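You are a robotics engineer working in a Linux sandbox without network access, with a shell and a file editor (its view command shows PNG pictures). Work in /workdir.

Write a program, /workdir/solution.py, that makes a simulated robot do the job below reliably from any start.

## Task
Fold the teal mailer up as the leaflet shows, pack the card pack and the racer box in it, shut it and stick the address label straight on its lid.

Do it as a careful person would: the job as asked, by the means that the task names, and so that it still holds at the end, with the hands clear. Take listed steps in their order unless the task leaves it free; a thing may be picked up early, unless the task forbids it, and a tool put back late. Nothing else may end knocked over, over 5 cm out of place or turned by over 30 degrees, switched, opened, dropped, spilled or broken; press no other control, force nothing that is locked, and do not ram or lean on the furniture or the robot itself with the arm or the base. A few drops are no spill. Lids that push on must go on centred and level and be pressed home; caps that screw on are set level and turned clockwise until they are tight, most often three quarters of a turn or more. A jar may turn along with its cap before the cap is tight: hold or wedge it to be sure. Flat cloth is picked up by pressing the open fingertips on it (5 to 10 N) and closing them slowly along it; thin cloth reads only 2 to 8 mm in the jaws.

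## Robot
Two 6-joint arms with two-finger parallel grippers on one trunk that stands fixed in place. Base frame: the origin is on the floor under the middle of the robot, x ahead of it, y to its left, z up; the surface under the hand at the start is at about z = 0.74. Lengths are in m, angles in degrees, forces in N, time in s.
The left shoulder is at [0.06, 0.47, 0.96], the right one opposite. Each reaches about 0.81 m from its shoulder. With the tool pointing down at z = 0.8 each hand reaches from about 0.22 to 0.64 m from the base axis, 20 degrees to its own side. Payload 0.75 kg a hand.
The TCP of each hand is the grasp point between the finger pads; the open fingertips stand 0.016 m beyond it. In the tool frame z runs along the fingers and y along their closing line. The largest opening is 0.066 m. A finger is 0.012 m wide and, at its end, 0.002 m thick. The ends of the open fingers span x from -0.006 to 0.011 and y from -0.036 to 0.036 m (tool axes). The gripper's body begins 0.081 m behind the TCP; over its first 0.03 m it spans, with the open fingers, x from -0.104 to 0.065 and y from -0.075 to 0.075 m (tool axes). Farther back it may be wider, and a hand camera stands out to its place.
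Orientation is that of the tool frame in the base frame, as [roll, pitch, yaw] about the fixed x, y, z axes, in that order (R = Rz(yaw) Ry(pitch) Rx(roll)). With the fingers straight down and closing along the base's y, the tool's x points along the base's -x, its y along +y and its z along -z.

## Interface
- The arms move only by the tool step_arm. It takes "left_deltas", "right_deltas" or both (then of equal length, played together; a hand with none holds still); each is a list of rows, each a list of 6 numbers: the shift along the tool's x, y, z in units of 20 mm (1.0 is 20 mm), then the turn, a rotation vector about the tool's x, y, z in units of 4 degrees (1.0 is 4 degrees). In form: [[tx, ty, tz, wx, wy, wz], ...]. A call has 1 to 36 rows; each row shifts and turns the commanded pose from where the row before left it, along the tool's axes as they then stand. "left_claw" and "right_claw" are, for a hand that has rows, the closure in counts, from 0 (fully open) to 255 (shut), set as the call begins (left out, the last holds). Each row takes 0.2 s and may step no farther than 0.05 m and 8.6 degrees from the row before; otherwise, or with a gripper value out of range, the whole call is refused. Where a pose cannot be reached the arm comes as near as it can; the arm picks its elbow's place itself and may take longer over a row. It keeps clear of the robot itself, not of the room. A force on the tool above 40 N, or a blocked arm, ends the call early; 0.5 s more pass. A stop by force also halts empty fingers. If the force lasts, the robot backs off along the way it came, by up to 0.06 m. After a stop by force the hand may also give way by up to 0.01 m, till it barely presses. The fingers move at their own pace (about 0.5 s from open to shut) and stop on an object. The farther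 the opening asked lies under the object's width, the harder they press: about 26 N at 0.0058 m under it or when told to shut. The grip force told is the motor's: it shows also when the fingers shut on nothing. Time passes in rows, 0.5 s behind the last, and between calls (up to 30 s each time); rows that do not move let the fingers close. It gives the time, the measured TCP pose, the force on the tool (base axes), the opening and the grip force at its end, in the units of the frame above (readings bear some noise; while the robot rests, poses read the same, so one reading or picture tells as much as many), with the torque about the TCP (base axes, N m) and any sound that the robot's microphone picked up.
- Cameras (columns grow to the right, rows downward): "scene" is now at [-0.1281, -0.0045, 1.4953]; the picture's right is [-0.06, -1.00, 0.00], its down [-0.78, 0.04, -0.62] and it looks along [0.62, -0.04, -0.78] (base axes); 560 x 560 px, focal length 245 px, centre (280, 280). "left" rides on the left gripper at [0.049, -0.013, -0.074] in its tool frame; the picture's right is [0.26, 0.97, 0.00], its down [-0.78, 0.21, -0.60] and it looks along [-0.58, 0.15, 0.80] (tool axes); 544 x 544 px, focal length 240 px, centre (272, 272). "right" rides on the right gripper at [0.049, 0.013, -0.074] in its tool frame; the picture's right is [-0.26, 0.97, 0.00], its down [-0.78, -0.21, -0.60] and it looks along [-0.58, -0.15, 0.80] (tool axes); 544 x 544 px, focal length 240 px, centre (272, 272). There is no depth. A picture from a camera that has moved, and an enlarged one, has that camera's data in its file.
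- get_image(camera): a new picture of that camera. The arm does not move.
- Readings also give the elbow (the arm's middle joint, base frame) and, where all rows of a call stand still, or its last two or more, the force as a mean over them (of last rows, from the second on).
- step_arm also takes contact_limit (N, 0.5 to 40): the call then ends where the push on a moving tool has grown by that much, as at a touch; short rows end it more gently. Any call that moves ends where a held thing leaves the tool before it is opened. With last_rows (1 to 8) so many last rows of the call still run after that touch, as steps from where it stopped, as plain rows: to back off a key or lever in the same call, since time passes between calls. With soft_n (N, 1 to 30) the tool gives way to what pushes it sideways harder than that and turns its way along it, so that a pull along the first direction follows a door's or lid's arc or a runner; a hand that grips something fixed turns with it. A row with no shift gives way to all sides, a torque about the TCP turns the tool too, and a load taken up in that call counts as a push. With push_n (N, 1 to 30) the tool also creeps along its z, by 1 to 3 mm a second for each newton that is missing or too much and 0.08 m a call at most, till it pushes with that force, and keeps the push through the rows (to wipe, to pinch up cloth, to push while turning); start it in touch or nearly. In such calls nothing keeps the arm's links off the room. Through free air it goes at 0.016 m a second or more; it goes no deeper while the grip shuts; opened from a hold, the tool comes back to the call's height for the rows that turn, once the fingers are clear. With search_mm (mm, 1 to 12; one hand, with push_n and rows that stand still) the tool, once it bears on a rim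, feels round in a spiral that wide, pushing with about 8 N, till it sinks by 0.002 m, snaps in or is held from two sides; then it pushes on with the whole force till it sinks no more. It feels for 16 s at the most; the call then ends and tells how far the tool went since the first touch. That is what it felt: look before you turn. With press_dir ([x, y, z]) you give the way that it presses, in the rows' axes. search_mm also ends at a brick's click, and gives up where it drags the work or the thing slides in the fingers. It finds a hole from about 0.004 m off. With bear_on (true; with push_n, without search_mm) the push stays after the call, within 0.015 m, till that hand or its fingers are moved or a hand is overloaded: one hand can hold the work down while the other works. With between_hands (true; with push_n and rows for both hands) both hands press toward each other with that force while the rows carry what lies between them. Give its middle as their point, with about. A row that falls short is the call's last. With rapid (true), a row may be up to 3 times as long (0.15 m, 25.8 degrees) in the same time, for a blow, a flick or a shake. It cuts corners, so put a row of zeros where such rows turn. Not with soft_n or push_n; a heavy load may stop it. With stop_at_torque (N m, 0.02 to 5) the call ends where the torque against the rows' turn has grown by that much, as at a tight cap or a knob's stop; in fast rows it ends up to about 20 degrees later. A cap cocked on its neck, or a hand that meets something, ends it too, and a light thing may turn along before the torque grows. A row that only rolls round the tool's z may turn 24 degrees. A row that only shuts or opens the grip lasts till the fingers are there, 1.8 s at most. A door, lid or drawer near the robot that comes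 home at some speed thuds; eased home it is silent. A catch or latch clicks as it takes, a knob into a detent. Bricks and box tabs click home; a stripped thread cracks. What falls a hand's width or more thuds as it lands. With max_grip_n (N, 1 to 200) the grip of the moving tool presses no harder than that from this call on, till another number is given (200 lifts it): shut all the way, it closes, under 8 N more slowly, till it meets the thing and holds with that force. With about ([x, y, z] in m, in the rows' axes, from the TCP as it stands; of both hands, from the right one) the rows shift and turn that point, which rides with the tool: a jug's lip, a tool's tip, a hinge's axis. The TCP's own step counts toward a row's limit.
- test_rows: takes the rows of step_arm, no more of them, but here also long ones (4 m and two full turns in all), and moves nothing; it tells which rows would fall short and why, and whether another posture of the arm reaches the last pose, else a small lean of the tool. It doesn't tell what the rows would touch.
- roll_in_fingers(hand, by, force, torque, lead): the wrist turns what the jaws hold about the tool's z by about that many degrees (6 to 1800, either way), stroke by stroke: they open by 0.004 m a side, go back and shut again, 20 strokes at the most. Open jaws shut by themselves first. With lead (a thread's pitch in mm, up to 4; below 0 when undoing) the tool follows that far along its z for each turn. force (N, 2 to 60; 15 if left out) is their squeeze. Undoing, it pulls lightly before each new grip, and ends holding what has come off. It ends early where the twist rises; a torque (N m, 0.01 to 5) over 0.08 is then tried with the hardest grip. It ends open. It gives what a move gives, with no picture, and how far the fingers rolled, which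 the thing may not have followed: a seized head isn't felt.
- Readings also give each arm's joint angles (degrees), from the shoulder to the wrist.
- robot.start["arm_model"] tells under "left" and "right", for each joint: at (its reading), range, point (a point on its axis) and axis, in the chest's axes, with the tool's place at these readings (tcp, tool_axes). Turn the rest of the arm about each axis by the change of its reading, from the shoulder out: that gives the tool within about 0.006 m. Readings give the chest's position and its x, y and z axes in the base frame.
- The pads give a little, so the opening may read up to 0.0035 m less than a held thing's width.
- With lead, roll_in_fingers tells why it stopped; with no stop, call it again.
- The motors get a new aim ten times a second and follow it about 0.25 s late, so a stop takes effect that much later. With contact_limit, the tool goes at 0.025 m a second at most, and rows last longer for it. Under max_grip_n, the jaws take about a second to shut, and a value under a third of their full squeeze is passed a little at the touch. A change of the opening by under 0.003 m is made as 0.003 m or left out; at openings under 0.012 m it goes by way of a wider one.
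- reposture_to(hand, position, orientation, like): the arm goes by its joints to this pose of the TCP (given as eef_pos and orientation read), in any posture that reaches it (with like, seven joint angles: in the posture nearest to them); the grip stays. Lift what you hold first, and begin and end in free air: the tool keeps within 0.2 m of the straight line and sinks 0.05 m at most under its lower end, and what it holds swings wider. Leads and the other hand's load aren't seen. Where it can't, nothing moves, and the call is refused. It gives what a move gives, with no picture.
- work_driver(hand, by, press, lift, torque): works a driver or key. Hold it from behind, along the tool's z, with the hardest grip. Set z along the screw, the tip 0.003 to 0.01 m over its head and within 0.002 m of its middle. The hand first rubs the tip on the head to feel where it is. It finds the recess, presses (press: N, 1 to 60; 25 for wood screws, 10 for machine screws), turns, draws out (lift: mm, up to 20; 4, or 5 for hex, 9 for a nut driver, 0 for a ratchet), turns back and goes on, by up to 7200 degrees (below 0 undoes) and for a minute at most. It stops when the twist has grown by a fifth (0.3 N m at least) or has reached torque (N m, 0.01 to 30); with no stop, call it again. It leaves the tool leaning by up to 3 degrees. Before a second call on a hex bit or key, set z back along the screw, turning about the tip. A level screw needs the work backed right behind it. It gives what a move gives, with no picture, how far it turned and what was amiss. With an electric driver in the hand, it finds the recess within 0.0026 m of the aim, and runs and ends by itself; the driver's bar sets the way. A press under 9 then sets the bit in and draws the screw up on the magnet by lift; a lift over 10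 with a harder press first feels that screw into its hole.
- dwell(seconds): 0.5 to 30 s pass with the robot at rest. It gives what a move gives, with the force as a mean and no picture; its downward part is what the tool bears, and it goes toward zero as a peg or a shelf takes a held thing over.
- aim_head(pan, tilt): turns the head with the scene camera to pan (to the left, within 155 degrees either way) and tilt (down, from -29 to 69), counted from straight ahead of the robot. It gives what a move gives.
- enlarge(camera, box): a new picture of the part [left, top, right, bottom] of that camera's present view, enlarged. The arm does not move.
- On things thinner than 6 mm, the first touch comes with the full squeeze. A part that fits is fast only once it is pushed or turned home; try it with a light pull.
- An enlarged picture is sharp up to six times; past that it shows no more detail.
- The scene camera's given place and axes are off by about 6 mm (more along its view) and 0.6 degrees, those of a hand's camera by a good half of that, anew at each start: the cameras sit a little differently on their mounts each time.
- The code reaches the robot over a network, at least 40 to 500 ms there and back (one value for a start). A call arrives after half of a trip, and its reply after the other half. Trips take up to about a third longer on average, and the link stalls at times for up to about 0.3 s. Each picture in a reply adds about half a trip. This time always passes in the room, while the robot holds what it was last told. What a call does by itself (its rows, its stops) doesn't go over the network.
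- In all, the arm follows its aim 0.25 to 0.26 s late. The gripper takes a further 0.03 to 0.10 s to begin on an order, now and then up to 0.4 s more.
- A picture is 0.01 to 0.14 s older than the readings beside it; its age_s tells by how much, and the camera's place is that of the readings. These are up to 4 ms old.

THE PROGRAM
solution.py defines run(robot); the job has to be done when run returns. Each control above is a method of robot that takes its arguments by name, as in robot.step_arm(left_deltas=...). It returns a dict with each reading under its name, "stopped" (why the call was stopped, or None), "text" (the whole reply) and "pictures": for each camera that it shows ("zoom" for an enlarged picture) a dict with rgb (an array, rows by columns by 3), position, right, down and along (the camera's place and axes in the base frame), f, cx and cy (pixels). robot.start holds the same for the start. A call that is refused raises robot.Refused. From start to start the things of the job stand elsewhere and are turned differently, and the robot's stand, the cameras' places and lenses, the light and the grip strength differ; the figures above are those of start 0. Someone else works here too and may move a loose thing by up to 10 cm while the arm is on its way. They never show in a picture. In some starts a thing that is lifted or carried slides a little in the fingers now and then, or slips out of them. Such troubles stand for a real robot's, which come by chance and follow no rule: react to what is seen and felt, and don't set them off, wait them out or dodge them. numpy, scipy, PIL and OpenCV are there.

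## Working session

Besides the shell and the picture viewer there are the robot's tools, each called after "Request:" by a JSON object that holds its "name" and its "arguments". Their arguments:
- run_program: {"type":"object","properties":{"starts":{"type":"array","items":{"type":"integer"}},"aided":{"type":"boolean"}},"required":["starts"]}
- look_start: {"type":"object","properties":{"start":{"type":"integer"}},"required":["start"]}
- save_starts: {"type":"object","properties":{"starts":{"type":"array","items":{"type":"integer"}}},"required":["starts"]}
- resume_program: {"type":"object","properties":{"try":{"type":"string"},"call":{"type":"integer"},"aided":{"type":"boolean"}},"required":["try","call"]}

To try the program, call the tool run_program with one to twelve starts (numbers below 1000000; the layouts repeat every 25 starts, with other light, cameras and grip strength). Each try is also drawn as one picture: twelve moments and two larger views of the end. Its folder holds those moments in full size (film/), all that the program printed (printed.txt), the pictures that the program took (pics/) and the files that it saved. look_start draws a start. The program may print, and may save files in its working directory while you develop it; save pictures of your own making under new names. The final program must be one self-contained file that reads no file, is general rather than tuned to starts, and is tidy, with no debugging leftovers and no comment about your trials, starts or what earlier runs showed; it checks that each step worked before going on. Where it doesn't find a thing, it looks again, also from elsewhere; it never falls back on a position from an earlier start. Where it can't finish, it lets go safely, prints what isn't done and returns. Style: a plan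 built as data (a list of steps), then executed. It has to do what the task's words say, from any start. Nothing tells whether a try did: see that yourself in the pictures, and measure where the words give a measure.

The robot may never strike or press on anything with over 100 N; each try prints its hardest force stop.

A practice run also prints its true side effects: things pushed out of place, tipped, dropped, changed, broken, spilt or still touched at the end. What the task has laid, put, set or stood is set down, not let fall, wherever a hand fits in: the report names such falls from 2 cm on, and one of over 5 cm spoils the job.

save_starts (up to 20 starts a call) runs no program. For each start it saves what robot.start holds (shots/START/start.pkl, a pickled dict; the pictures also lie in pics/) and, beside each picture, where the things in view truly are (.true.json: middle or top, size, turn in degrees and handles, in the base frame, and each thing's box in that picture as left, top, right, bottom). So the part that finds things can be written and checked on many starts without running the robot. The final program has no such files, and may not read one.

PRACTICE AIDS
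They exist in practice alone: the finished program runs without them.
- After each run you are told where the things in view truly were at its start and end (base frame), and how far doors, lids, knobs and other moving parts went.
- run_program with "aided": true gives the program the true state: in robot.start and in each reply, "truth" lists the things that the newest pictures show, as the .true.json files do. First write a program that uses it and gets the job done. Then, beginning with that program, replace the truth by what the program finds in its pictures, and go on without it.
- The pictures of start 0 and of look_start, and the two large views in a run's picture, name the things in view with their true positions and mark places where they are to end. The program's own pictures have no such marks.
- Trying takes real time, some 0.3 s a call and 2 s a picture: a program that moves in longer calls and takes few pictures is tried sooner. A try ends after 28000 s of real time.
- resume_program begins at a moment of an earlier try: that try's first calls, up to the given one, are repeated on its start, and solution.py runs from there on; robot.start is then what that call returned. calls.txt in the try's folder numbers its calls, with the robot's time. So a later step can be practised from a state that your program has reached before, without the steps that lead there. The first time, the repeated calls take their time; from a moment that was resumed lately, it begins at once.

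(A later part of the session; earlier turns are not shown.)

```bash
cd /workdir; cat src/s2b_track.py src/s2c_things.py src/s3_cal.py
```

```text
SIDE_PARTS = ('outer wall', 'wall top', 'inner wall')
HIDDEN_PARTS = ('front ear', 'back ear', 'wall top', 'inner wall')


def with_descendants(name):
    return [name] + [each for child, panel in PANELS.items() if panel.parent == name for each in with_descendants(child)]


def cover(mailer, pictures):
    """By how many pixels teal outweighs plain background where the pictures should show the mailer."""
    footprint, total = mailer.footprint(), 0.0
    ends = np.cumsum([len(corners) for corners in footprint])
    for picture in pictures:
        mask = np.zeros(picture.evidence.shape, np.uint8)
        pixels = (np.clip(picture.pixels(np.vstack(footprint)), -2000, 2000) * 8).astype(np.int32)
        for corners in np.split(pixels, ends[:-1]):
            cv2.fillConvexPoly(mask, corners, 1, shift=4)
        total += 4 * np.vdot(mask, picture.evidence)
    return total


def agreement(mailer, pictures, only=None):
    """How many points of the outline are seen where they should be, less a share of those that are not."""
    frames, total = mailer.frames(), 0.0
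    for picture in pictures:
        outline = Outline(mailer, picture, only).search(4)
        total += np.exp(-(outline.misfit(frames) / 2.5) ** 2).sum() - 0.3 * len(outline.found)
    return total


def climb(mailer, pictures):
    """Shift and turn the mailer, in ever smaller steps, onto the teal in the pictures."""
    score = cover(mailer, pictures)
    for size in (32, 16, 8, 4, 2):
        for _ in range(12):
            others = [mailer.changed(way * step) for way in (1, -1) for step in np.diag([size, size, size / 3])]
            scores = [cover(other, pictures) for other in others]
            if max(scores) <= score:
                break
            mailer, score = others[np.argmax(scores)], max(scores)
    return mailer


def scan_crease(mailer, pictures, name, closely):
    """Try a crease at all angles. It stays near its present one unless the pictures speak for another."""
    now = mailer.angles[name]
    angles = np.r_[now + vec(0, -2, 2, -5, 5), np.arange(-30, 93 if name == 'lid' else 125, 4 if closely else 8)]
    others = [mailer.changed(angles={name: angle}) for angle in angles]
    scores = vec(*(cover(other, pictures) for other in others))
    scores += (60 if closely else 400) * np.exp(-((angles - now) / 8) ** 2)
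    if closely:
        for i in np.flatnonzero(scores > scores.max() - 1000):
            scores[i] += 40 * (agreement(others[i], pictures, with_descendants(name)) + 100)
    return others[scores.argmax()]


def scan_side(mailer, pictures, hand):
    """Try the three creases of a side flap together."""
    names = [f'{hand} {part}' for part in SIDE_PARTS]
    others = [mailer] + [mailer.changed(angles=dict(zip(names, angles)))
                         for angles in itertools.product(range(0, 91, 15), range(0, 91, 18), range(0, 109, 18))]
    scores = vec(*(cover(other, pictures) for other in others))
    scores[0] += 400
    return others[scores.argmax()]


def refine(mailer, pictures, creases, reaches=(7, 4, 3)):
    """Fit the mailer's place and these creases to the edges in the pictures."""
    def varied(x):
        return mailer.changed(x[:3], {name: mailer.angles[name] + change for name, change in zip(creases, x[3:])})

    def residuals(x):
        frames = varied(x).frames()
        return np.concatenate([outline.misfit(frames) for outline in outlines])

    for reach in reaches:
        outlines = [Outline(mailer, picture).search(reach) for picture in pictures]
        if sum(outline.found.sum() for outline in outlines) < 40:
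            raise Setback('the mailer is not in view')
        mailer = varied(robust_fit(residuals, 3 + len(creases), max(0.8, reach / 4), [8, 8, 3] + [2] * len(creases))[0])
        mailer.angles['lid'] = min(mailer.angles['lid'], 91)
    return mailer


def loose_creases(mailer):
    """The creases that can move: a side wall that stands hides and holds its ears, and they hold the long walls."""
    held = [name for hand in HANDS if mailer.angles[f'{hand} outer wall'] > 80
            for name in ('floor', 'front wall', 'back wall', *(f'{hand} {part}' for part in HIDDEN_PARTS))]
    return [name for name in list(PANELS)[1:] if name not in held]


def track(mailer, pictures, doubtful=()):
    """Find the mailer anew, starting from how it should be. The doubtful creases may be far from that."""
    guess = mailer
    for _ in range(3):
        mailer = before = climb(mailer, pictures)
        for name in loose_creases(mailer):
            mailer = scan_crease(mailer, pictures, name, False)
        for hand in HANDS:
            if 15 < mailer.angles[f'{hand} outer wall'] <= 80 or mailer.angles[f'{hand} outer wall'] < before.angles[f'{hand} outer wall']:
                mailer = scan_side(mailer, pictures, hand)
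        if mailer.angles == before.angles:
            break
    mailer = refine(mailer, pictures, loose_creases(mailer))
    for name in loose_creases(mailer):
        if name in doubtful or abs(mailer.angles[name] - guess.angles[name]) > 6:
            mailer = scan_crease(mailer, pictures, name, True)
    return refine(mailer, pictures, loose_creases(mailer))


def quality(mailer, pictures):
    """The share of the outline that is seen where it should be, leaving out what the dark robot hides."""
    frames, seen, due = mailer.frames(), 0, 1
    for picture in pictures:
        outline = Outline(mailer, picture).search(4)
        inside = outline.expected - 3 * outline.normal
        hidden = (Picture.sample(picture.tint, inside) < 0.2) & (Picture.sample(picture.light, inside) < picture.dim)
        seen, due = seen + (np.abs(outline.misfit(frames)) < 2).sum(), due + (~hidden | outline.found).sum()
    return seen / due


# ---------------------------------------------------------------- the goods and the label

LABEL = 'address label'
SIZES = {'card pack': (90, 56, 18), 'racer box': (95, 40, 22), LABEL: (83, 59, 0)}
HUES = {'card pack': (6, 31), 'racer box': (42, 64)}
FEEDER_TOP, BOARD = 75.0, 9.0
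ON_THE_FLAT = np.eye(6)[[0, 1, 5]]


class Block:
    """A box-shaped thing. Its frame lies in the middle of its underside, with X along its length."""

    def __init__(self, frame, size):
        self.frame, self.size = frame, vec(*size)

    @property
    def middle(self):
        return carry(self.frame, (0, 0, self.size[2] / 2))

    def corners(self, margin=0.0):
        signs = np.array(list(itertools.product((-1, 1), (-1, 1), (0, 1))))
        return carry(self.frame, signs * (*(self.size[:2] / 2 + margin), self.size[2]))


class Stencil:
    """Where a picture has the colour of a thing (1), has some other (-1) or is too dark or screened to tell (0)."""

    def __init__(self, picture, name, screen=None):
        self.picture = picture
        hue, strength, value = picture.hsv
        if name == LABEL:
            own = (strength < 0.3) & (value > 0.8 * np.percentile(value[strength < 0.3], 99.5))
            other = np.ones_like(own)
        else:
            own = (HUES[name][0] < hue) & (hue < HUES[name][1]) & (strength > 0.66) & (value > 0.5 * picture.dim)
            other = (value > picture.dim) | (picture.tint > 0.25)
        if screen is not None:
            eye, rays = picture.camera[:3, 3], picture.rays(np.argwhere(own[::4, ::4] | True)[:, ::-1] * 4.0 + 2)
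            level = eye[2] + rays[:, 2] * np.minimum(screen.depth(eye, rays), 1e4)
            high = cv2.resize((level > TABLE + 26).reshape(own[::4, ::4].shape).astype(np.uint8), own.shape[::-1])
            other &= high == 0
        closed = cv2.morphologyEx(own.astype(np.uint8), cv2.MORPH_CLOSE, np.ones((3, 3)))
        contours = cv2.findContours(closed, cv2.RETR_EXTERNAL, cv2.CHAIN_APPROX_SIMPLE)[0]
        self.patches = [cv2.convexHull(contour)[:, 0] for contour in contours if cv2.contourArea(contour) > 20]
        for patch in self.patches if name != LABEL else []:
            cv2.fillConvexPoly(closed, patch, 1)
        own = binary_fill_holes(closed)
        self.all, self.own = (np.pad(np.cumsum(layer, 1), ((0, 0), (1, 0))) for layer in (np.where(own, 1.0, -1.0 * other), 1.0 * own))

    def within(self, sums, points):
        """The total of a layer, given by its running sums, over the patch of the picture that these points span."""
        hull = cv2.convexHull(self.picture.pixels(points).astype(np.float32))[:, 0]
        sides = np.roll(hull, -1, 0) - hull
        x, y = np.moveaxis(hull + sides * np.linspace(0.0125, 0.9875, 40)[:, None, None], 2, 0)
        return map_coordinates(sums, [y - 0.5, np.clip(x, 0, len(sums))], order=1).mean(0) @ sides[:, 1]

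    def match(self, block):
        """The better the colour fills the block's outline, and its top above all, and the less it spills, the higher."""
        corners = block.corners()
        if carry(inv(self.picture.camera), corners)[:, 2].min() < 15:
            return 0.0
        spill = self.within(self.own, block.corners(4)) - self.within(self.own, corners)
        return (self.within(self.all, corners) + self.within(self.all, corners[1::2])) / 2 - spill

    def area(self, block):
        corners = np.clip(self.picture.pixels(block.corners()), 0, len(self.all))
        return cv2.contourArea(cv2.convexHull(corners.astype(np.float32)))

    def guesses(self, size, level):
        """Blocks of this size, lying at this level, that would explain one patch each."""
        eye = self.picture.camera[:3, 3]
        for patch in self.patches:
            rays = self.picture.rays(patch + 0.5)
            spots = eye + rays * (TABLE + level + 0.7 * size[2] - eye[2]) / np.minimum(rays[:, 2:], -0.05)
            (x, y), sides, angle = cv2.minAreaRect(spots[:, :2].astype(np.float32))
            if 0.45 < max(sides) / size[0] < 1.6 and 0.4 < min(sides) / (size[1] + size[2] / 2) < 1.7 and 150 < x < 750:
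                for yaw in (angle, angle + 90):
                    yield Block(on_table(x, y, wrap(yaw, 180), level), size)

    def red_share(self, block):
        hue, strength, _ = self.picture.hsv
        mask = np.zeros(hue.shape, np.uint8)
        cv2.fillConvexPoly(mask, cv2.convexHull(self.picture.pixels(block.corners()).astype(np.int32)), 1)
        return (mask * (np.abs(wrap(hue)) < 20) * (strength > 0.6)).sum() / (mask.sum() + 1)


def fit_block(block, stencils, freedoms, step=4.0):
    """Move a block in these ways till it matches the pictures best. Returns it and how well it matches."""
    def varied(x):
        return Block(block.frame @ nudge(x @ freedoms), block.size)

    area = 1 + sum(stencil.area(block) for stencil in stencils)
    x = np.zeros(len(freedoms))
    for size in (step, step / 4):
        result = minimize(lambda x: -sum(stencil.match(varied(x)) for stencil in stencils) / area, x, method='Nelder-Mead',
                          options={'initial_simplex': x + np.vstack([0 * x, size * np.eye(len(x))]), 'xatol': 0.1, 'fatol': 1})
        x = result.x
    return varied(x), -result.fun


def find_goods(name, pictures, mailer):
    """Search two or more pictures for one of the goods, which may lie flat or on its side."""
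    length, width, height = SIZES[name]
    stencils = [Stencil(picture, name, mailer) for picture in pictures]
    best, most = None, 0.25
    for shape, level in ((SIZES[name], BOARD), ((length, height, width), 0)):
        for guess in [guess for stencil in stencils for guess in stencil.guesses(shape, level)]:
            block, match = fit_block(guess, stencils, np.eye(6)[[0, 1, 2, 5]])
            match *= 1 if level else 0.7
            match *= 1 if name != 'racer box' or stencils[0].red_share(block) > 0.04 else 0.5
            if match > most and -8 < block.frame[2, 3] - TABLE < 75:
                best, most = block, match
    if best is None:
        raise Setback(f'the {name} is not in view')
    level = CARD if mailer.holds(best.middle) else BOARD if best.frame[2, 3] > TABLE + 4 else 0
    if abs(best.frame[2, 3] - TABLE - level) < 7:
        best = fit_block(Block(at_level(best.frame, level), best.size), stencils, ON_THE_FLAT, 2)[0]
    best.score = most  # dev
    return best


def feeder_corners(label):
    return carry(label.frame, [(-17.5, 59, 0), (-17.5, -59, 0), (101, -59, 0), (101, 59, 0)])


def find_label(picture):
    """Search a picture for the white label on the dark top of its feeder. Its X points away from its free end."""
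    cell, size = 3.0, 81
    x, y = np.meshgrid(np.arange(30, 690, cell), np.arange(-800, 300, cell), indexing='ij')
    spots = picture.pixels(np.stack([x, y, np.full_like(x, TABLE + FEEDER_TOP)], -1))
    light = np.nan_to_num(Picture.sample(picture.rgb.min(2), spots), nan=picture.dim) / picture.dim
    light = cv2.morphologyEx(np.minimum(light, 2.5).astype(np.float32), cv2.MORPH_CLOSE, np.ones((3, 3)))
    light[np.nan_to_num(Picture.sample(picture.hsv[1], spots)) > 0.55] = 1
    best, most = None, 0.7
    for yaw in range(-90, 91, 6):
        label, shape = Block(on_table(0, 0, yaw), SIZES[LABEL]), np.zeros((size, size), np.float32)
        for corners, sign in ((feeder_corners(label), -1), (label.corners(), 1)):
            cv2.fillConvexPoly(shape, cv2.convexHull(np.round(corners[:, 1::-1] / cell + size // 2).astype(np.int32)), sign)
        shape /= np.where(shape > 0, (shape > 0).sum(), (shape < 0).sum())
        score = cv2.matchTemplate(light, shape, cv2.TM_CCORR)
        i, j = np.unravel_index(score.argmax(), score.shape)
        if score[i, j] > most:
            best, most = Block(on_table(x[i + size // 2, 0], y[0, j + size // 2], yaw, FEEDER_TOP), SIZES[LABEL]), score[i, j]
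    if best is None:
        raise Setback('the label is not in view')
    best.score = most  # dev
    return best


# ---------------------------------------------------------------- calibration on the flat blank

FINGER_CORNERS = np.array([(x, y, 16.0) for y in (33.2, -33.2) for x in (8.9, -1.5)])
SURVEY = [(0, 10, 180), (-15, 30, 130), (10, 35, 90), (20, 15, 40), (-25, 10, 20), (-30, 30, 100), (0, 40, 170),
          (15, 20, 220), (-20, 5, 260), (-30, 15, 190), (0, 5, 110)]


def finger_corners(pictures, mount):
    """Pixels of the corners of the open fingertips, which stay dark while the background changes."""
    brightest = np.max([picture.rgb.max(2) for picture in pictures], 0)
    found = []
    for ends in FINGER_CORNERS.reshape(2, 2, 3):
        a, b, root = pictures[0].pixels([*ends, ends.mean(0) * (1, 1.1, -0.25)], mount)
        left, top = ((a + b) / 2 - 60).astype(int)
        window = cv2.resize(brightest[top:top + 120, left:left + 120], None, fx=4, fy=4, interpolation=cv2.INTER_CUBIC)
        dark = (window < np.percentile(window, (8, 70)).mean()).astype(np.uint8)
        contour = max(cv2.findContours(dark, cv2.RETR_EXTERNAL, cv2.CHAIN_APPROX_NONE)[0], key=cv2.contourArea)
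        rim = (contour[:, 0] + 0.5) / 4 + (left, top)
        along = unit(b - a)
        ahead = vec(along[1], -along[0]) * np.sign(vec(along[1], -along[0]) @ (a - root))
        first, second = rim[np.argmax(rim @ (ahead - 0.6 * along))], rim[np.argmax(rim @ (ahead + 0.3 * along))]
        across, back = ((rim - (first + second) / 2) @ np.column_stack([along, -ahead])).T
        lines = []
        for chosen in ((np.abs(across) < 0.3 * norm(b - a)) & (back < 4),
                       (np.abs(norm(rim - first, axis=1) - 17) < 11) & (back > 3) & (across < 0),
                       (np.abs(norm(rim - second, axis=1) - 17) < 11) & (back > 3) & (across > 0)):
            if chosen.sum() < 10:
                return None
            middle = rim[chosen].mean(0)
            normal = np.linalg.svd(rim[chosen] - middle, full_matrices=False)[2][1]
            lines.append(np.r_[normal, -normal @ middle])
        found += [crossing[:2] / crossing[2] for crossing in np.cross(lines[0], lines[1:])]
    return np.array(found)


def survey_poses(arm, blank):
    """Fingertip poses from which the hand's camera sees the blank at many attitudes."""
    side, middle = SIDE[arm.name], carry(blank.frame, (40, 0, 0))
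    for lean_x, lean_y, camera in SURVEY:
        axes = attitude(lean_x, side * lean_y, side * camera)
        gaze = axes @ arm.mount[:3, 2]
        place = middle - 90 * gaze * (1, 1, 0) + (0, 0, 100)
        for back in range(0, 200, 20):
            tip = pose(axes, (np.clip(place[0] - back, 290, 450), place[1] + side * back, place[2]))
            if arm.reaches(shift(20, -side * 20) @ tip) and arm.reaches(tip):
                yield tip
                break


def fit_arm(arm, views, nominal, corners):
    """Find the arm's base, joint offsets and camera mount from pictures whose true camera poses are known."""
    spread = np.r_[[15, 15, 5, 0.5, 0.5, 2], [2.5] * 6, [4, 4, 4, 0.4, 0.4, 0.4]]
    pivot = shift(320, 0, TABLE)

    def apply(x):
        arm.base, arm.offsets, arm.mount = pivot @ nudge(x[:6]) @ inv(pivot), np.radians(x[6:12]), nominal @ nudge(x[12:])

    def residuals(x):
        apply(x)
        parts = []
        for picture, information in views:
            error = inv(picture.camera) @ arm.true_tool(picture.q) @ arm.mount
            doubt = inv(information + np.eye(6) * 1e-3) + np.diag(vec(0.35, 0.35, 0.35, 0.08, 0.08, 0.08) ** 2)
            parts.append(np.linalg.cholesky(inv(doubt)).T @ np.r_[error[:3, 3], np.degrees(rotvec_of(error))])
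        if corners is not None:
            parts.append((views[0][0].pixels(FINGER_CORNERS, arm.mount) - corners).ravel() / 0.6)
        return np.concatenate(parts + [x / spread])

    result = least_squares(residuals, np.zeros(18), x_scale=spread, loss='soft_l1', f_scale=2, max_nfev=15)
    return np.sqrt((residuals(result.x)[:6 * len(views)].reshape(-1, 6) ** 2).mean(1))


def calibrate_arm(rig, hand, blank):
    arm, pictures, views = rig.arm[hand], [], []
    nominal = arm.mount
    for tip in list(survey_poses(arm, blank)):
        rig.travel({hand: tip})
        picture = rig.picture(hand)
        pictures.append(picture)
        information = fit_camera(blank, picture, (30, 20, 12, 6, 4, 3) if len(views) > 1 else (45, 35, 25, 18, 12, 6, 4, 3))
        note('view', hand, len(pictures), information is not None)  # dev
        if information is not None:
            views.append((picture, information))
            if len(views) < 4:
                fit_arm(arm, views, nominal, None)
                arm.goal = arm.tip
    if len(views) < 6:
        raise Setback(f'the {hand} camera has seen too little of the mailer')
    corners = finger_corners(pictures, nominal)
    misfits = fit_arm(arm, views, nominal, corners)
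    note(hand, misfits.round(1), np.degrees(arm.offsets).round(2), (inv(nominal) @ arm.mount)[:3, 3].round(1), (pictures[0].pixels(FINGER_CORNERS, arm.mount) - corners).round(1).ravel())  # dev
    arm.goal = arm.tip
    if np.median(misfits) > 2.5:
        raise Setback('the mailer did not lie still')
```

```bash
cd /workdir; sed -n 1,270p src/s4_job.py
```

```text
# ---------------------------------------------------------------- the job

def park_pose(hand):
    side = SIDE[hand]
    return pose(attitude(0, 25 * side, 180 * side), (370, 290 * side, TABLE + 220))


def finger(axes, place, outward, width=OPEN):
    """Pose of a hand whose finger on the outward side ends at this place."""
    return pose(axes, place) @ shift(0, -np.sign(axes[:, 1] @ outward) * width / 2, 0)


def on_panel(mailer, panel, point, bearing, rise, camera):
    """Pose of a hand with its fingertips on both sides of a point of a panel.

    Seen on the flat blank, the hand lies towards this bearing and rises from the card by this angle, with its
    camera to the left (1) or the right (-1) of the bearing.
    """
    frame = mailer.frames()[list(PANELS).index(panel)]
    return frame @ pose(turn(EZ, bearing) @ turn(EY, -rise) @ np.column_stack([camera * EY, -camera * EZ, -EX]), point)


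def raised(tip, height):
    return shift(z=height) @ tip


def at_level(tip, level):
    return raised(tip, TABLE + level - tip[2, 3])


def drawn_back(tip, distance):
    return tip @ shift(z=-distance)


def grounded(tip, level, width=0.0):
    """This pose, lifted or lowered till the lowest corner of its fingertips is at this level over the table."""
    low = tip[2, 3] - 5.2 * abs(tip[2, 0]) - (width / 2 + 1) * abs(tip[2, 1])
    return raised(tip, TABLE + level - low)


def through(keys, steps=3):
    """Rows of numbers that lead evenly through the given rows, the first one left out."""
    keys = np.array(keys, float)
    return [a + (b - a) * share for a, b in zip(keys, keys[1:]) for share in np.linspace(0, 1, steps + 1)[1:]]


class Job:
    def __init__(self, robot):
        self.rig = Rig(robot)
        self.mailer = None

    def axes(self, lean_x, lean_y, camera):
        """Tool axes given in the mailer's frame."""
        return self.mailer.frame[:3, :3] @ attitude(lean_x, lean_y, camera)

    def park(self, *hands):
        for hand in hands:
            arm = self.rig.arm[hand]
            if arm.flipped or not arm.synced:
                self.rig.move({hand: pose(arm.goal[:3, :3], park_pose(hand)[:3, 3])}, stride=35)
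                self.rig.anchor(hand, park_pose(hand))
        self.rig.travel({hand: park_pose(hand) for hand in hands})

    def leave(self, *hands, back=130):
        """Lift the hands off what they touch, draw them back and park them."""
        lifted = {hand: raised(self.rig.arm[hand].goal, 8) for hand in hands}
        self.rig.move({hand: [tip, drawn_back(tip, back), pose(tip[:3, :3], between(drawn_back(tip, back), park_pose(hand), 0.6)[:3, 3])]
                       for hand, tip in lifted.items()})
        self.park(*hands)

    def press(self, hand, tip, newtons, width=0.0):
        """Set the fingertips down from just above and press."""
        self.rig.move({hand: raised(tip, 5)}, free=True, width={hand: width})
        self.rig.settle(hand)
        self.rig.move({hand: tip}, stride=3, force={hand: -newtons * EZ})

    def hold_down(self, hand, point, axes, width=0.0):
        """Pin the card to the table at this point of the mailer's frame."""
        tip = grounded(pose(axes, carry(self.mailer.frame, (*point, 0))), CARD, width)
        self.rig.travel({hand: drawn_back(tip, 130)}, {hand: width})
        self.rig.move({hand: drawn_back(tip, 30)}, free=True)
        self.press(hand, tip, 10, width)

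    def drag(self, target):
        rig, start = self.rig, self.mailer
        hand = 'left' if start.place[1] + target.place[1] > 0 else 'right'
        grip = pose(attitude(0, 0, 180 * SIDE[hand]), (30, 0, CARD))
        if start.angles['back wall'] > 30:
            grip = grounded(start.frame @ pose(attitude(-28, 0, 180), (-22, 15 * SIDE[hand], 0)), CARD, OPEN)
            grip = inv(start.frame) @ grip
        way = [Mailer(*(start.place + share * (target.place - start.place))).frame @ grip for share in np.linspace(0, 1, 9)]
        rig.travel({hand: drawn_back(way[0], 130)}, {hand: OPEN})
        self.press(hand, way[0], 5, OPEN)
        rig.move({hand: way[1:]}, stride=10, force={hand: -5 * EZ})
        behind = (way[-1] - rig.arm[hand].tip)[:2, 3]
        rig.move({hand: shift(*np.clip(behind, -15, 15)) @ way[-1]}, stride=5, force={hand: -5 * EZ})
        rig.move({hand: way[-1]})
        self.leave(hand)
        self.mailer = start.changed(target.place - start.place)

    def pry(self, hand, creases, panel, point, outward, camera, tops, lean=0.0, above=60):
        """Raise a flap that lies on the table: press a finger against its edge and lift, a little more each time.

        The flap springs back to a little above the table, so the next bite gets under it. The hand ends there.
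        """
        rig, flat = self.rig, self.mailer.changed(angles=dict.fromkeys(creases, 0))
        way = flat.frame[:3, :3] @ outward
        axes = self.axes(*(6 * outward[:2] + (lean, 0)), camera)

        def at(angle, beyond=0.0):
            spot = flat.changed(angles=dict.fromkeys(creases, angle / len(creases))).spot(panel, point + beyond * outward)
            return raised(finger(axes, spot, way), -0.5 + 5.2 * abs(axes[2, 0]))

        rig.travel({hand: raised(at(0, 5), above)}, {hand: OPEN})
        rig.move({hand: raised(at(0, 5), 6)}, free=True)
        rig.settle(hand)
        rig.move({hand: at(0, 5)}, stride=4, force={hand: -2.5 * EZ})
        for top in tops:
            rig.move({hand: at(0)}, stride=3, force={hand: -5 * way - 2.5 * EZ}, rest=2)
            rig.move({hand: [at(top * share) for share in (0.33, 0.67, 1)]}, stride=6, force={hand: -5 * way})
            self.say(hand, panel, way)  # dev
            rig.move({hand: [at(0.8 * top, 7), at(0.4 * top, 7), raised(at(0, 5), 3), at(0, 5)]}, stride=10)
            self.say(hand, panel, way)  # dev

    def sweep(self, hand, panel, creases, keys, outward, width=OPEN, **options):
        """Lead a fingertip along with a folding panel.

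        Each key holds the angles of the creases, the fingertip's place on the flat blank and the hand's attitude.
        """
        way = []
        for key in through(keys[:1] + keys)[2:]:
            spot = self.mailer.changed(angles=dict(zip(creases, key))).spot(panel, key[-6:-3])
            way.append(finger(self.axes(*key[-3:]), spot, self.mailer.frame[:3, :3] @ outward, width))
        self.rig.move({hand: way}, width={hand: width}, **{'stride': 12} | options)
        self.say(hand, panel, self.mailer.frame[:3, :3] @ outward)  # dev


# ---------------------------------------------------------------- folding

def raise_handle(job, end):
    """Stand the left ear of a wall up, to serve as a handle."""
    ear, x = f'left {end} ear', 92 * END[end]
    if end == 'back':
        job.hold_down('right', (-15, 30), job.axes(0, -30, -90))
    else:
        job.hold_down('right', (-25, -22), job.axes(-13, -28, 95))
    job.pry('left', [ear], ear, vec(x, 142.5, 0), EY, 180, (22, 40))
    job.sweep('left', ear, [ear], [(angle, x, reach, under, 0, lean, 180) for angle, reach, under, lean in (
        (0, 138, 1, 6), (20, 136, -12, 6), (40, 136, -8, 10), (70, 134, -1, 20), (112, 134, -1, 18))], EY, rest=2)
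    job.sweep('left', ear, [ear], [(90, x, 138, -1, 0, 22, 180), (60, x, 160, -8, 0, 25, 180)], EY, stride=18)
    job.leave('left', 'right', back=100)


def crease_wall(job, end, angle, seconds):
    """Pinch the left ear of a wall and fold the wall well over by it. The ear is bent so that the hand clears the table."""
    rig, wall, ear, way = job.rig, f'{end} wall', f'left {end} ear', END[end]

    def bent(angle):
        bend = np.interp(angle, (0, 20, 35, 45, 60, 75, 110, 130, 145, 165), (45, 40, 29, 22, 11, 0, -3, -14, -30, -48))
        return job.mailer.changed(angles={wall: angle, ear: bend})

    def grip(angle, back=0.0):
        point = (way * (102 + back * (0.3 + 0.5 * sin(angle))), 109 + back, CARD / 2)
        return on_panel(bent(angle), ear, point, 90 - 18 * way, 0, way)

    def thumb(angle):
        return pose(job.axes(8 if end == 'back' else -34, -10, -180), bent(angle).spot(wall, (way * 112, -25, -2)))

    now, after = job.mailer.angles[wall], np.clip(angle - 65, 60, 100)
    aside = shift(*(job.mailer.spot(ear, (way * 102, 125, 0)) - bent(now).spot(ear, (way * 102, 125, 0))))
    rig.anchor('left', grip(now, 120), True)
    rig.move({'left': aside @ grip(now, 50)}, width={'left': 44}, free=True)
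    rig.move({'left': aside @ grip(now)}, stride=15, free=True)
    job.say('left', ear, EZ)  # dev
    rig.move({'left': grip(now)}, width={'left': 0}, rest=4)
    rig.move({'left': [grip(between) for between in np.linspace(now, min(angle, 135), 16)[1:]]}, stride=10)
    if angle > 135:
        rig.travel({'right': drawn_back(thumb(135), 90)}, {'right': 0})
        rig.move({'right': thumb(128)}, free=True)
        down = np.linspace(135, angle, 6)
        rig.move({'left': list(map(grip, down)), 'right': list(map(thumb, down))}, stride=6, force={'right': -5 * EZ})
        for newtons in range(7, 20, 2):
            note('thumb', newtons, (rig.arm['right'].tip - thumb(angle))[:3, 3], rig.robot.angles() if rig.robot else '')  # dev
            if (rig.arm['right'].tip - thumb(angle))[2, 3] < 1:
                break
            rig.move({'right': thumb(angle)}, force={'right': -newtons * EZ})
    rig.call('dwell', seconds=seconds)
    job.say('right', wall, EZ)  # dev
    if angle > 135:
        rig.move({'left': list(map(grip, down[::-1])), 'right': list(map(thumb, down[::-1]))}, stride=10)
        job.leave('right', back=90)
    rig.move({'left': [grip(between) for between in np.linspace(min(angle, 135), after, 6)[1:]]}, stride=15)
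    rig.grip('left', 40)
    rig.move({'left': [grip(after, 50), raised(grip(after, 100), 60)]})
    job.park('left')


def box_grip(mailer, hand, packed=False):
    """Pose of a hand that pinches the front wall: or a side wall of the packed box, clear of the lid's flaps."""
    side = SIDE[hand]
    if packed:
        return mailer.frame @ pose(attitude(-29, 0, 0), (-22, 89.8 * side, 50))
    return mailer.frame @ pose(attitude(0, 22 * side, -90 * side), (-56.5, 48 * side, 39))


def hold_box(job, hand, place=None, packed=False):
    """Pinch the front wall, slide the box to this place, and press it on the table."""
    rig, tip = job.rig, box_grip(job.mailer, hand, packed)
    rig.travel({hand: drawn_back(tip, 90)}, {hand: 40})
    rig.move({hand: tip}, stride=15, free=True)
    rig.settle(hand)
    rig.grip(hand, 0)
    if place is not None:
        way = [job.mailer.changed(share * (place - job.mailer.place)) for share in np.linspace(0, 1, 6)]
        rig.move({hand: [raised(box_grip(mailer, hand), 2) for mailer in way]}, stride=12, free=True)
        rig.settle(hand)
        job.mailer = way[-1]
    rig.move({hand: box_grip(job.mailer, hand, packed)}, force={hand: -12 * EZ})


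def follow_box(job, hand):
    """A pinched box is where the hand that holds it has been pushed to."""
    offset = (job.rig.arm[hand].tip - box_grip(job.mailer, hand))[:2, 3]
    job.mailer = job.mailer.changed((*offset, 0))
    note('follow', offset, job.mailer.place)  # dev


def let_go(job, hand):
    job.rig.move({hand: job.rig.arm[hand].goal})
    job.rig.grip(hand, 40)
    job.leave(hand, back=80)


def push_flap(job, hand, flap, point, leans, camera, top, rest):
    """Fold an upright flap over with the closed fingers on this point of it. The hand leans as given at 0 and 150 degrees."""
    side, now = SIDE[hand], job.mailer.angles[flap]

    def key(angle, under=4.0):
        lean = [np.interp(angle, (0, 150), row) for row in np.transpose(leans)]
        return angle, point[0], point[1] * side, -under, lean[0], lean[1] * side, camera * side

    start = pose(job.axes(*key(now)[-3:]), job.mailer.spot(flap, key(now, 18)[1:4]))
    job.rig.travel({hand: drawn_back(start, 70)}, {hand: 0})
    job.sweep(hand, flap, [flap], [key(now, 18), *map(key, np.linspace(now, top, 6))], EY, 0, rest=rest)
    job.sweep(hand, flap, [flap], [key(top), key(100), key(85, 10)], EY, 0, stride=18)
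    job.rig.move({hand: drawn_back(job.rig.arm[hand].goal, 80)}, free=True)
    job.mailer = job.mailer.changed(angles={flap: 90})


def fold_ears(job, hand, angles, place=None):
    """Push the ears on one side in, each as far as given. The push is low, so that it hardly tilts the walls."""
    hold_box(job, OTHER[hand], place)
    for end, top in angles.items():
        leans, camera = (((8, 49), (-24, 55)), 190) if end == 'back' else (((-6, 38), (5, 46)), 205)
        push_flap(job, hand, f'{hand} {end} ear', (73 * END[end], 132), leans, camera, top, 10)
    job.park(hand)
    let_go(job, OTHER[hand])


def right_back_wall(job, hand):
    """Tip the back wall inwards by a wing, till its ears stand on the floor."""
    side = SIDE[hand]
    axes = job.axes(10, 45 * side, 180 * side)
    behind = pose(axes, job.mailer.spot(f'{hand} wing', (190, 112 * side, -18)))
    job.rig.travel({hand: drawn_back(behind, 70)}, {hand: 0})
    job.rig.move({hand: [behind, pose(axes, carry(job.mailer.frame, (46, 112 * side, 135)))]}, stride=12, rest=4)
    job.say(hand, 'floor', EZ)  # dev
    job.rig.move({hand: [behind, drawn_back(behind, 70)]}, stride=12)
```

```bash
cd /workdir; sed -n 271,521p src/s4_job.py
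```

```text
    job.say(hand, 'floor', EZ)  # dev


def side_attitude(lean, side):
    """Leans and camera bearing of a hand at a side wall. The steeper it stands, the more it leans away from the lid."""
    return np.interp(lean, (0, 15, 28, 38, 47), (-33, -30, -18, -5, 0)), side * lean, 180 * side


def push_side(job, hand, width, *keys, **options):
    """Each key: three crease angles, the inner fingertip's reach along and gap to the inner wall, the hand's lean."""
    side, creases = SIDE[hand], [f'{hand} {part}' for part in SIDE_PARTS]
    keys = [(*angles, 4, side * (165 + reach), -under, *side_attitude(lean, side)) for *angles, reach, under, lean in keys]
    job.sweep(hand, creases[2], creases, keys, -side * EY, width, **options)


def lift_side(job, hand):
    """Tilt the box till the side flap is clear of the table, get under the flap and push it up."""
    rig, side, holder = job.rig, SIDE[hand], OTHER[hand]
    hold_box(job, holder)
    right_back_wall(job, hand)
    level = box_grip(job.mailer, holder)
    tilted = raised(about(level[:3, 3], job.mailer.frame[:3, 0], 7 * side) @ level, 16)

    def under(y, z, lean):
        return pose(job.axes(*side_attitude(lean, side)), carry(job.mailer.frame, (4, y * side, z)))

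    rig.move({hand: under(250, 110, 47)}, free=True)
    rig.move({holder: tilted}, stride=8, free=True)
    job.say(hand, 'floor', EZ)  # dev
    rig.move({hand: [under(245, 22, 47), under(216, 20, 47)]}, stride=15, free=True)
    job.say(hand, 'floor', EZ)  # dev
    rig.move({hand: under(203, 42, 50), holder: level}, stride=6)
    rig.move({holder: level}, force={holder: -12 * EZ})
    job.say(hand, 'floor', EZ)  # dev
    push_side(job, hand, 0, (12, 18, 8, 47, 3, 50), (30, 20, 12, 45, 3, 52), (60, 22, 16, 44, 3, 50))


def roll_side(job, hand):
    """Push the side flap over with the inner finger, and close the fingers on the doubled wall."""
    rig, side = job.rig, SIDE[hand]
    inward = -side * job.mailer.frame[:3, 1]
    rig.move({hand: shift(*(-OPEN / 2 * cos(50) * inward - OPEN / 2 * sin(50) * EZ)) @ rig.arm[hand].goal})
    rig.grip(hand, OPEN)
    follow_box(job, OTHER[hand])
    push_side(job, hand, OPEN, (60, 22, 16, 44, 3, 50), (86, 22, 16, 44, 1, 42), (86, 42, 24, 44, 0, 32),
              (86, 62, 34, 44, 0, 24), stride=7)
    follow_box(job, OTHER[hand])
    push_side(job, hand, 56, (86, 62, 34, 44, 0, 24), (88, 76, 46, 44, 0, 17), stride=6)
    push_side(job, hand, 44, (88, 76, 46, 44, 0, 17), (90, 82, 58, 44, 0, 11), stride=6)

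    for width, lean in ((30, 8), (18, 3)):
        rig.move({hand: astride(job, hand, width, lean, 30)}, stride=4, width={hand: width}, force={hand: inward}, rest=2)
        job.say(hand, 'floor', side * EY)  # dev
    squeeze_side(job, hand)
    let_go(job, OTHER[hand])


def astride(job, hand, width, lean, level):
    """Pose of a hand over a side wall, with its outer finger against the wall."""
    side = SIDE[hand]
    return pose(job.axes(*side_attitude(lean, side)), carry(job.mailer.frame, (4, side * (94.7 - width / 2), level)))


def squeeze_side(job, hand):
    """Slide down the doubled wall with a light grip, which takes the tabs to their slots and draws them in."""
    rig = job.rig
    rig.move({hand: astride(job, hand, 10, 0, 34)}, stride=4, width={hand: 0}, rest=6, max_grip_n=7)
    job.say(hand, 'floor', SIDE[hand] * EY)  # dev
    rig.move({hand: astride(job, hand, 10, 0, 16)}, stride=3, force={hand: -12 * EZ}, rest=3)
    job.say(hand, 'floor', SIDE[hand] * EY)  # dev
    rig.move({hand: astride(job, hand, 20, 0, 22)}, width={hand: 26}, max_grip_n=200)
    job.say(hand, 'floor', SIDE[hand] * EY)  # dev
    rig.move({hand: astride(job, hand, 36, 0, 32)}, width={hand: OPEN})
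    job.leave(hand)


def wall_top(job, hand, lean=36):
    """Pose of the closed fingers on top of a side wall, leaning out of the lid's way."""
    side = SIDE[hand]
    return pose(job.axes(-14, lean * side, 180 * side), carry(job.mailer.frame, (0, 89 * side, 69.5)))


def seat_side(job, hand):
    """Press a side wall down, so that its tabs click into the floor."""
    tip = wall_top(job, hand)
    job.rig.travel({hand: drawn_back(tip, 60)}, {hand: 0})
    job.press(hand, tip, 6)
    job.say(hand, 'floor', EZ)  # dev
    job.rig.move({hand: tip}, force={hand: -14 * EZ}, rest=3)
    job.say(hand, 'floor', EZ)  # dev
    job.leave(hand, back=60)


# ---------------------------------------------------------------- packing and shutting

def pack(job, name, y):
    """Take a thing by its long sides and set it down in the box, lengthwise towards the lid."""
    rig, (thing, size) = job.rig, job.things[name]
    hold = pose(attitude(-9, 0, 0), (0, 0, size[2] - 11))
    home = job.mailer.frame @ shift(3, y, CARD) @ hold
    arm = rig.arm['left']
    grips = [grip for grip in (thing @ hold, thing @ pose(turn(EZ, 180)) @ hold) if arm.reaches(raised(grip, 180), grip)]
    grip = min(grips, key=lambda grip: np.abs(arm.joints_for(grip) - arm.joints_for(home)).max())
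    rig.travel({'left': at_level(grip, 190)}, {'left': OPEN})
    rig.move({'left': raised(grip, 25)}, free=True)
    rig.settle('left')
    rig.move({'left': grip}, stride=8, free=True)
    rig.grip('left', 0, rest=7, max_grip_n=12)
    job.say('left', 'floor', EZ)  # dev
    rig.move({'left': [raised(grip, 20), at_level(grip, 190)]}, stride=20, carrying=True, free=True)
    rig.travel({'left': pose(home[:3, :3], carry(job.mailer.frame, (-10, 150, 190)))})
    rig.move({'left': [at_level(home, 150), at_level(home, 95)]}, carrying=True, free=True)
    job.say('left', 'floor', EZ)  # dev
    rig.move({'left': raised(home, 5)}, stride=12, carrying=True, free=True)
    rig.settle('left')
    rig.move({'left': home}, stride=3, force={'left': -2 * EZ}, rest=2)
    job.say('left', 'floor', EZ)  # dev
    rig.grip('left', size[1] + 6, max_grip_n=200)
    job.say('left', 'floor', EZ)  # dev
    rig.move({'left': [raised(home, 30), at_level(home, 120)]}, stride=15, free=True)
    rig.move({'left': pose(home[:3, :3], carry(job.mailer.frame, (-10, 150, 190)))}, free=True)
    job.park('left')


def crease_tuck(job, angle, seconds):
    """Pinch the tuck flap from the side and fold it well over."""
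    rig, now = job.rig, job.mailer.angles['tuck flap']

    def grip(angle):
        return on_panel(job.mailer.changed(angles={'tuck flap': angle}), 'tuck flap', (267, 58, CARD / 2), 70, 0, -1)

    hold_box(job, 'right', packed=True)
    rig.travel({'left': drawn_back(grip(now), 90)}, {'left': 44})
    rig.move({'left': grip(now)}, stride=15, free=True)
    rig.grip('left', 0)
    rig.move({'left': list(map(grip, np.linspace(now, angle, 16)[1:]))}, stride=10)
    rig.call('dwell', seconds=seconds)
    job.say('left', 'tuck flap', EZ)  # dev
    rig.move({'left': list(map(grip, np.linspace(angle, angle - 55, 7)[1:]))}, stride=15)
    rig.grip('left', 30)
    job.leave('left', back=90)
    let_go(job, 'right')


def start_wing(job, hand):
    """Pinch a wing and turn it forwards. A mere push would only shut the lid."""
    rig, side, wing = job.rig, SIDE[hand], f'{hand} wing'
    now = job.mailer.angles[wing]

    def grip(angle):
        tip = on_panel(job.mailer.changed(angles={wing: angle}), wing, (178, 125 * side, CARD / 2), 35 * side, 0, side)
        return about(tip[:3, 3], EZ, -0.12 * angle * side) @ tip

    rig.travel({hand: drawn_back(grip(now), 80)}, {hand: 44})
    rig.move({hand: grip(now)}, stride=15, free=True)
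    rig.grip(hand, 0)
    rig.move({hand: list(map(grip, np.linspace(now, 95, 12)[1:]))}, stride=10, rest=8)
    job.say(hand, wing, EZ)  # dev
    rig.move({hand: list(map(grip, np.linspace(95, 45, 6)[1:]))}, stride=15)
    rig.grip(hand, 36)
    rig.move({hand: drawn_back(grip(45), 70)}, free=True)
    job.say(hand, wing, EZ)  # dev
    job.mailer = job.mailer.changed(angles={wing: 45})


def crease_wing(job, hand, opening):
    """Wipe a wing over with one finger while the other passes behind the lid, and squeeze the two together."""
    rig, side, wing = job.rig, SIDE[hand], f'{hand} wing'
    axes, ahead, now = job.axes(0, 68 * side, 90 * side), -job.mailer.frame[:3, 0], job.mailer.angles[wing]

    def wiping(angle, under=1.0):
        return finger(axes, job.mailer.changed(angles={wing: angle}).spot(wing, (174, 124 * side, -under)), ahead)

    def around(level):
        return pose(axes, job.mailer.spot('lid', (174, 30 * side, level)))

    rig.travel({hand: drawn_back(wiping(now, 16), 60)}, {hand: OPEN})
    rig.move({hand: wiping(now, 16)}, stride=15, free=True)
    rig.move({hand: [*map(wiping, np.linspace(now, 130, 7)), around(6)]}, stride=8,
             force={hand: -4 * side * job.mailer.frame[:3, 1]})
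    rig.move({hand: around(opening / 2)}, width={hand: opening}, rest=15)
    job.say(hand, wing, ahead)  # dev
    for width in (40, 54, OPEN):
        rig.move({hand: around(width / 2 + 2)}, width={hand: width}, stride=6)
    rig.move({hand: drawn_back(around(OPEN / 2 + 2), 120)}, stride=15, free=True)
    job.say(hand, wing, ahead)  # dev
    job.mailer = job.mailer.changed(angles={wing: 92})


def fold_wing(job, hand):
    hold_box(job, OTHER[hand], packed=True)
    if job.mailer.angles[f'{hand} wing'] < 40:
        start_wing(job, hand)
    crease_wing(job, hand, 25)
    job.park(hand)
    let_go(job, OTHER[hand])


def shut_lid(job):
    """With one finger on the lid and one on the tuck flap, lead the flap in behind the front wall. Then press the lid home."""
    rig = job.rig

    def axes(lean):
        return job.mailer.frame[:3, :3] @ turn(EY, lean) @ attitude(0, 17, 90)

    def astride(angle):
        folded, slant = job.mailer.changed(angles={'lid': angle, 'tuck flap': 113}), np.interp(angle, (0, 68), (8, 42))
        reach = 38 * cos(slant) / sin(113)
        front = folded.spot('tuck flap', (231.4 + reach, 25, 0))
        rear = folded.spot('lid', (231.4 - 38 * sin(slant) + reach * cos(113), 25, 0))
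        return pose(axes(slant - angle), (front + rear) / 2)

    def behind(angle, lean, width):
        spot = job.mailer.changed(angles={'lid': angle}).spot('lid', (196, 25, 0))
        return finger(axes(lean), spot, job.mailer.frame[:3, 0], width)

    def on_tuck(angle, above=0.0):
        spot = job.mailer.changed(angles={'tuck flap': angle}).spot('tuck flap', (273.5, 25, -above))
        return finger(axes(8 - lid), spot, -job.mailer.frame[:3, 0], 54)

    lid, tuck = job.mailer.angles['lid'], job.mailer.angles['tuck flap']
    rig.travel({'right': drawn_back(wall_top(job, 'right'), 60), 'left': raised(on_tuck(tuck), 40)}, {'right': 0, 'left': 54})
    job.press('right', wall_top(job, 'right'), 10)
    rig.move({'left': raised(on_tuck(tuck), 5)}, free=True)
    rig.settle('left')
    rig.move({'left': list(map(on_tuck, np.linspace(tuck, 110, 7)))}, stride=6, force={'left': -6 * EZ}, rest=2)
    rig.insist('left', -6 * EZ, 18)
    job.say('left', 'floor', EZ)  # dev
    rig.move({'left': astride(lid)}, width={'left': 41}, force={'left': -6 * EZ}, rest=3)
    job.say('left', 'floor', EZ)  # dev
    rig.move({'left': list(map(astride, np.linspace(lid, 50, 10)[1:]))}, stride=7, force={'left': -4 * EZ}, rest=2)
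    push = rig.insist('left', -4 * EZ, 14)
    job.say('left', 'floor', EZ)  # dev
    rig.move({'left': list(map(astride, np.linspace(50, 68, 5)[1:]))}, stride=5, force={'left': push}, rest=2)
    rig.insist('left', push, 14)
    job.say('left', 'floor', EZ)  # dev
    rig.move({'left': behind(69, -12, 44)}, width={'left': 47}, stride=5, force={'left': -6 * EZ})
    job.say('left', 'floor', EZ)  # dev
    rig.move({'left': [behind(angle, 8, 47) for angle in (72, 78, 84, 90)]}, stride=5, force={'left': -8 * EZ})
    job.say('left', 'floor', EZ)  # dev
    rig.move({'left': behind(90, 8, 47)}, force={'left': -12 * EZ})
    rig.call('dwell', seconds=20)
    job.say('left', 'floor', EZ)  # dev
    rig.move({'left': behind(90, 8, 47)})
    rig.move({'left': behind(78, 8, 47)}, stride=2)
    job.say('left', 'floor', EZ)  # dev
    job.leave('left', 'right', back=80)


END = {'back': 1, 'front': -1}
WORKPLACE = vec(415, 0, -12)
```

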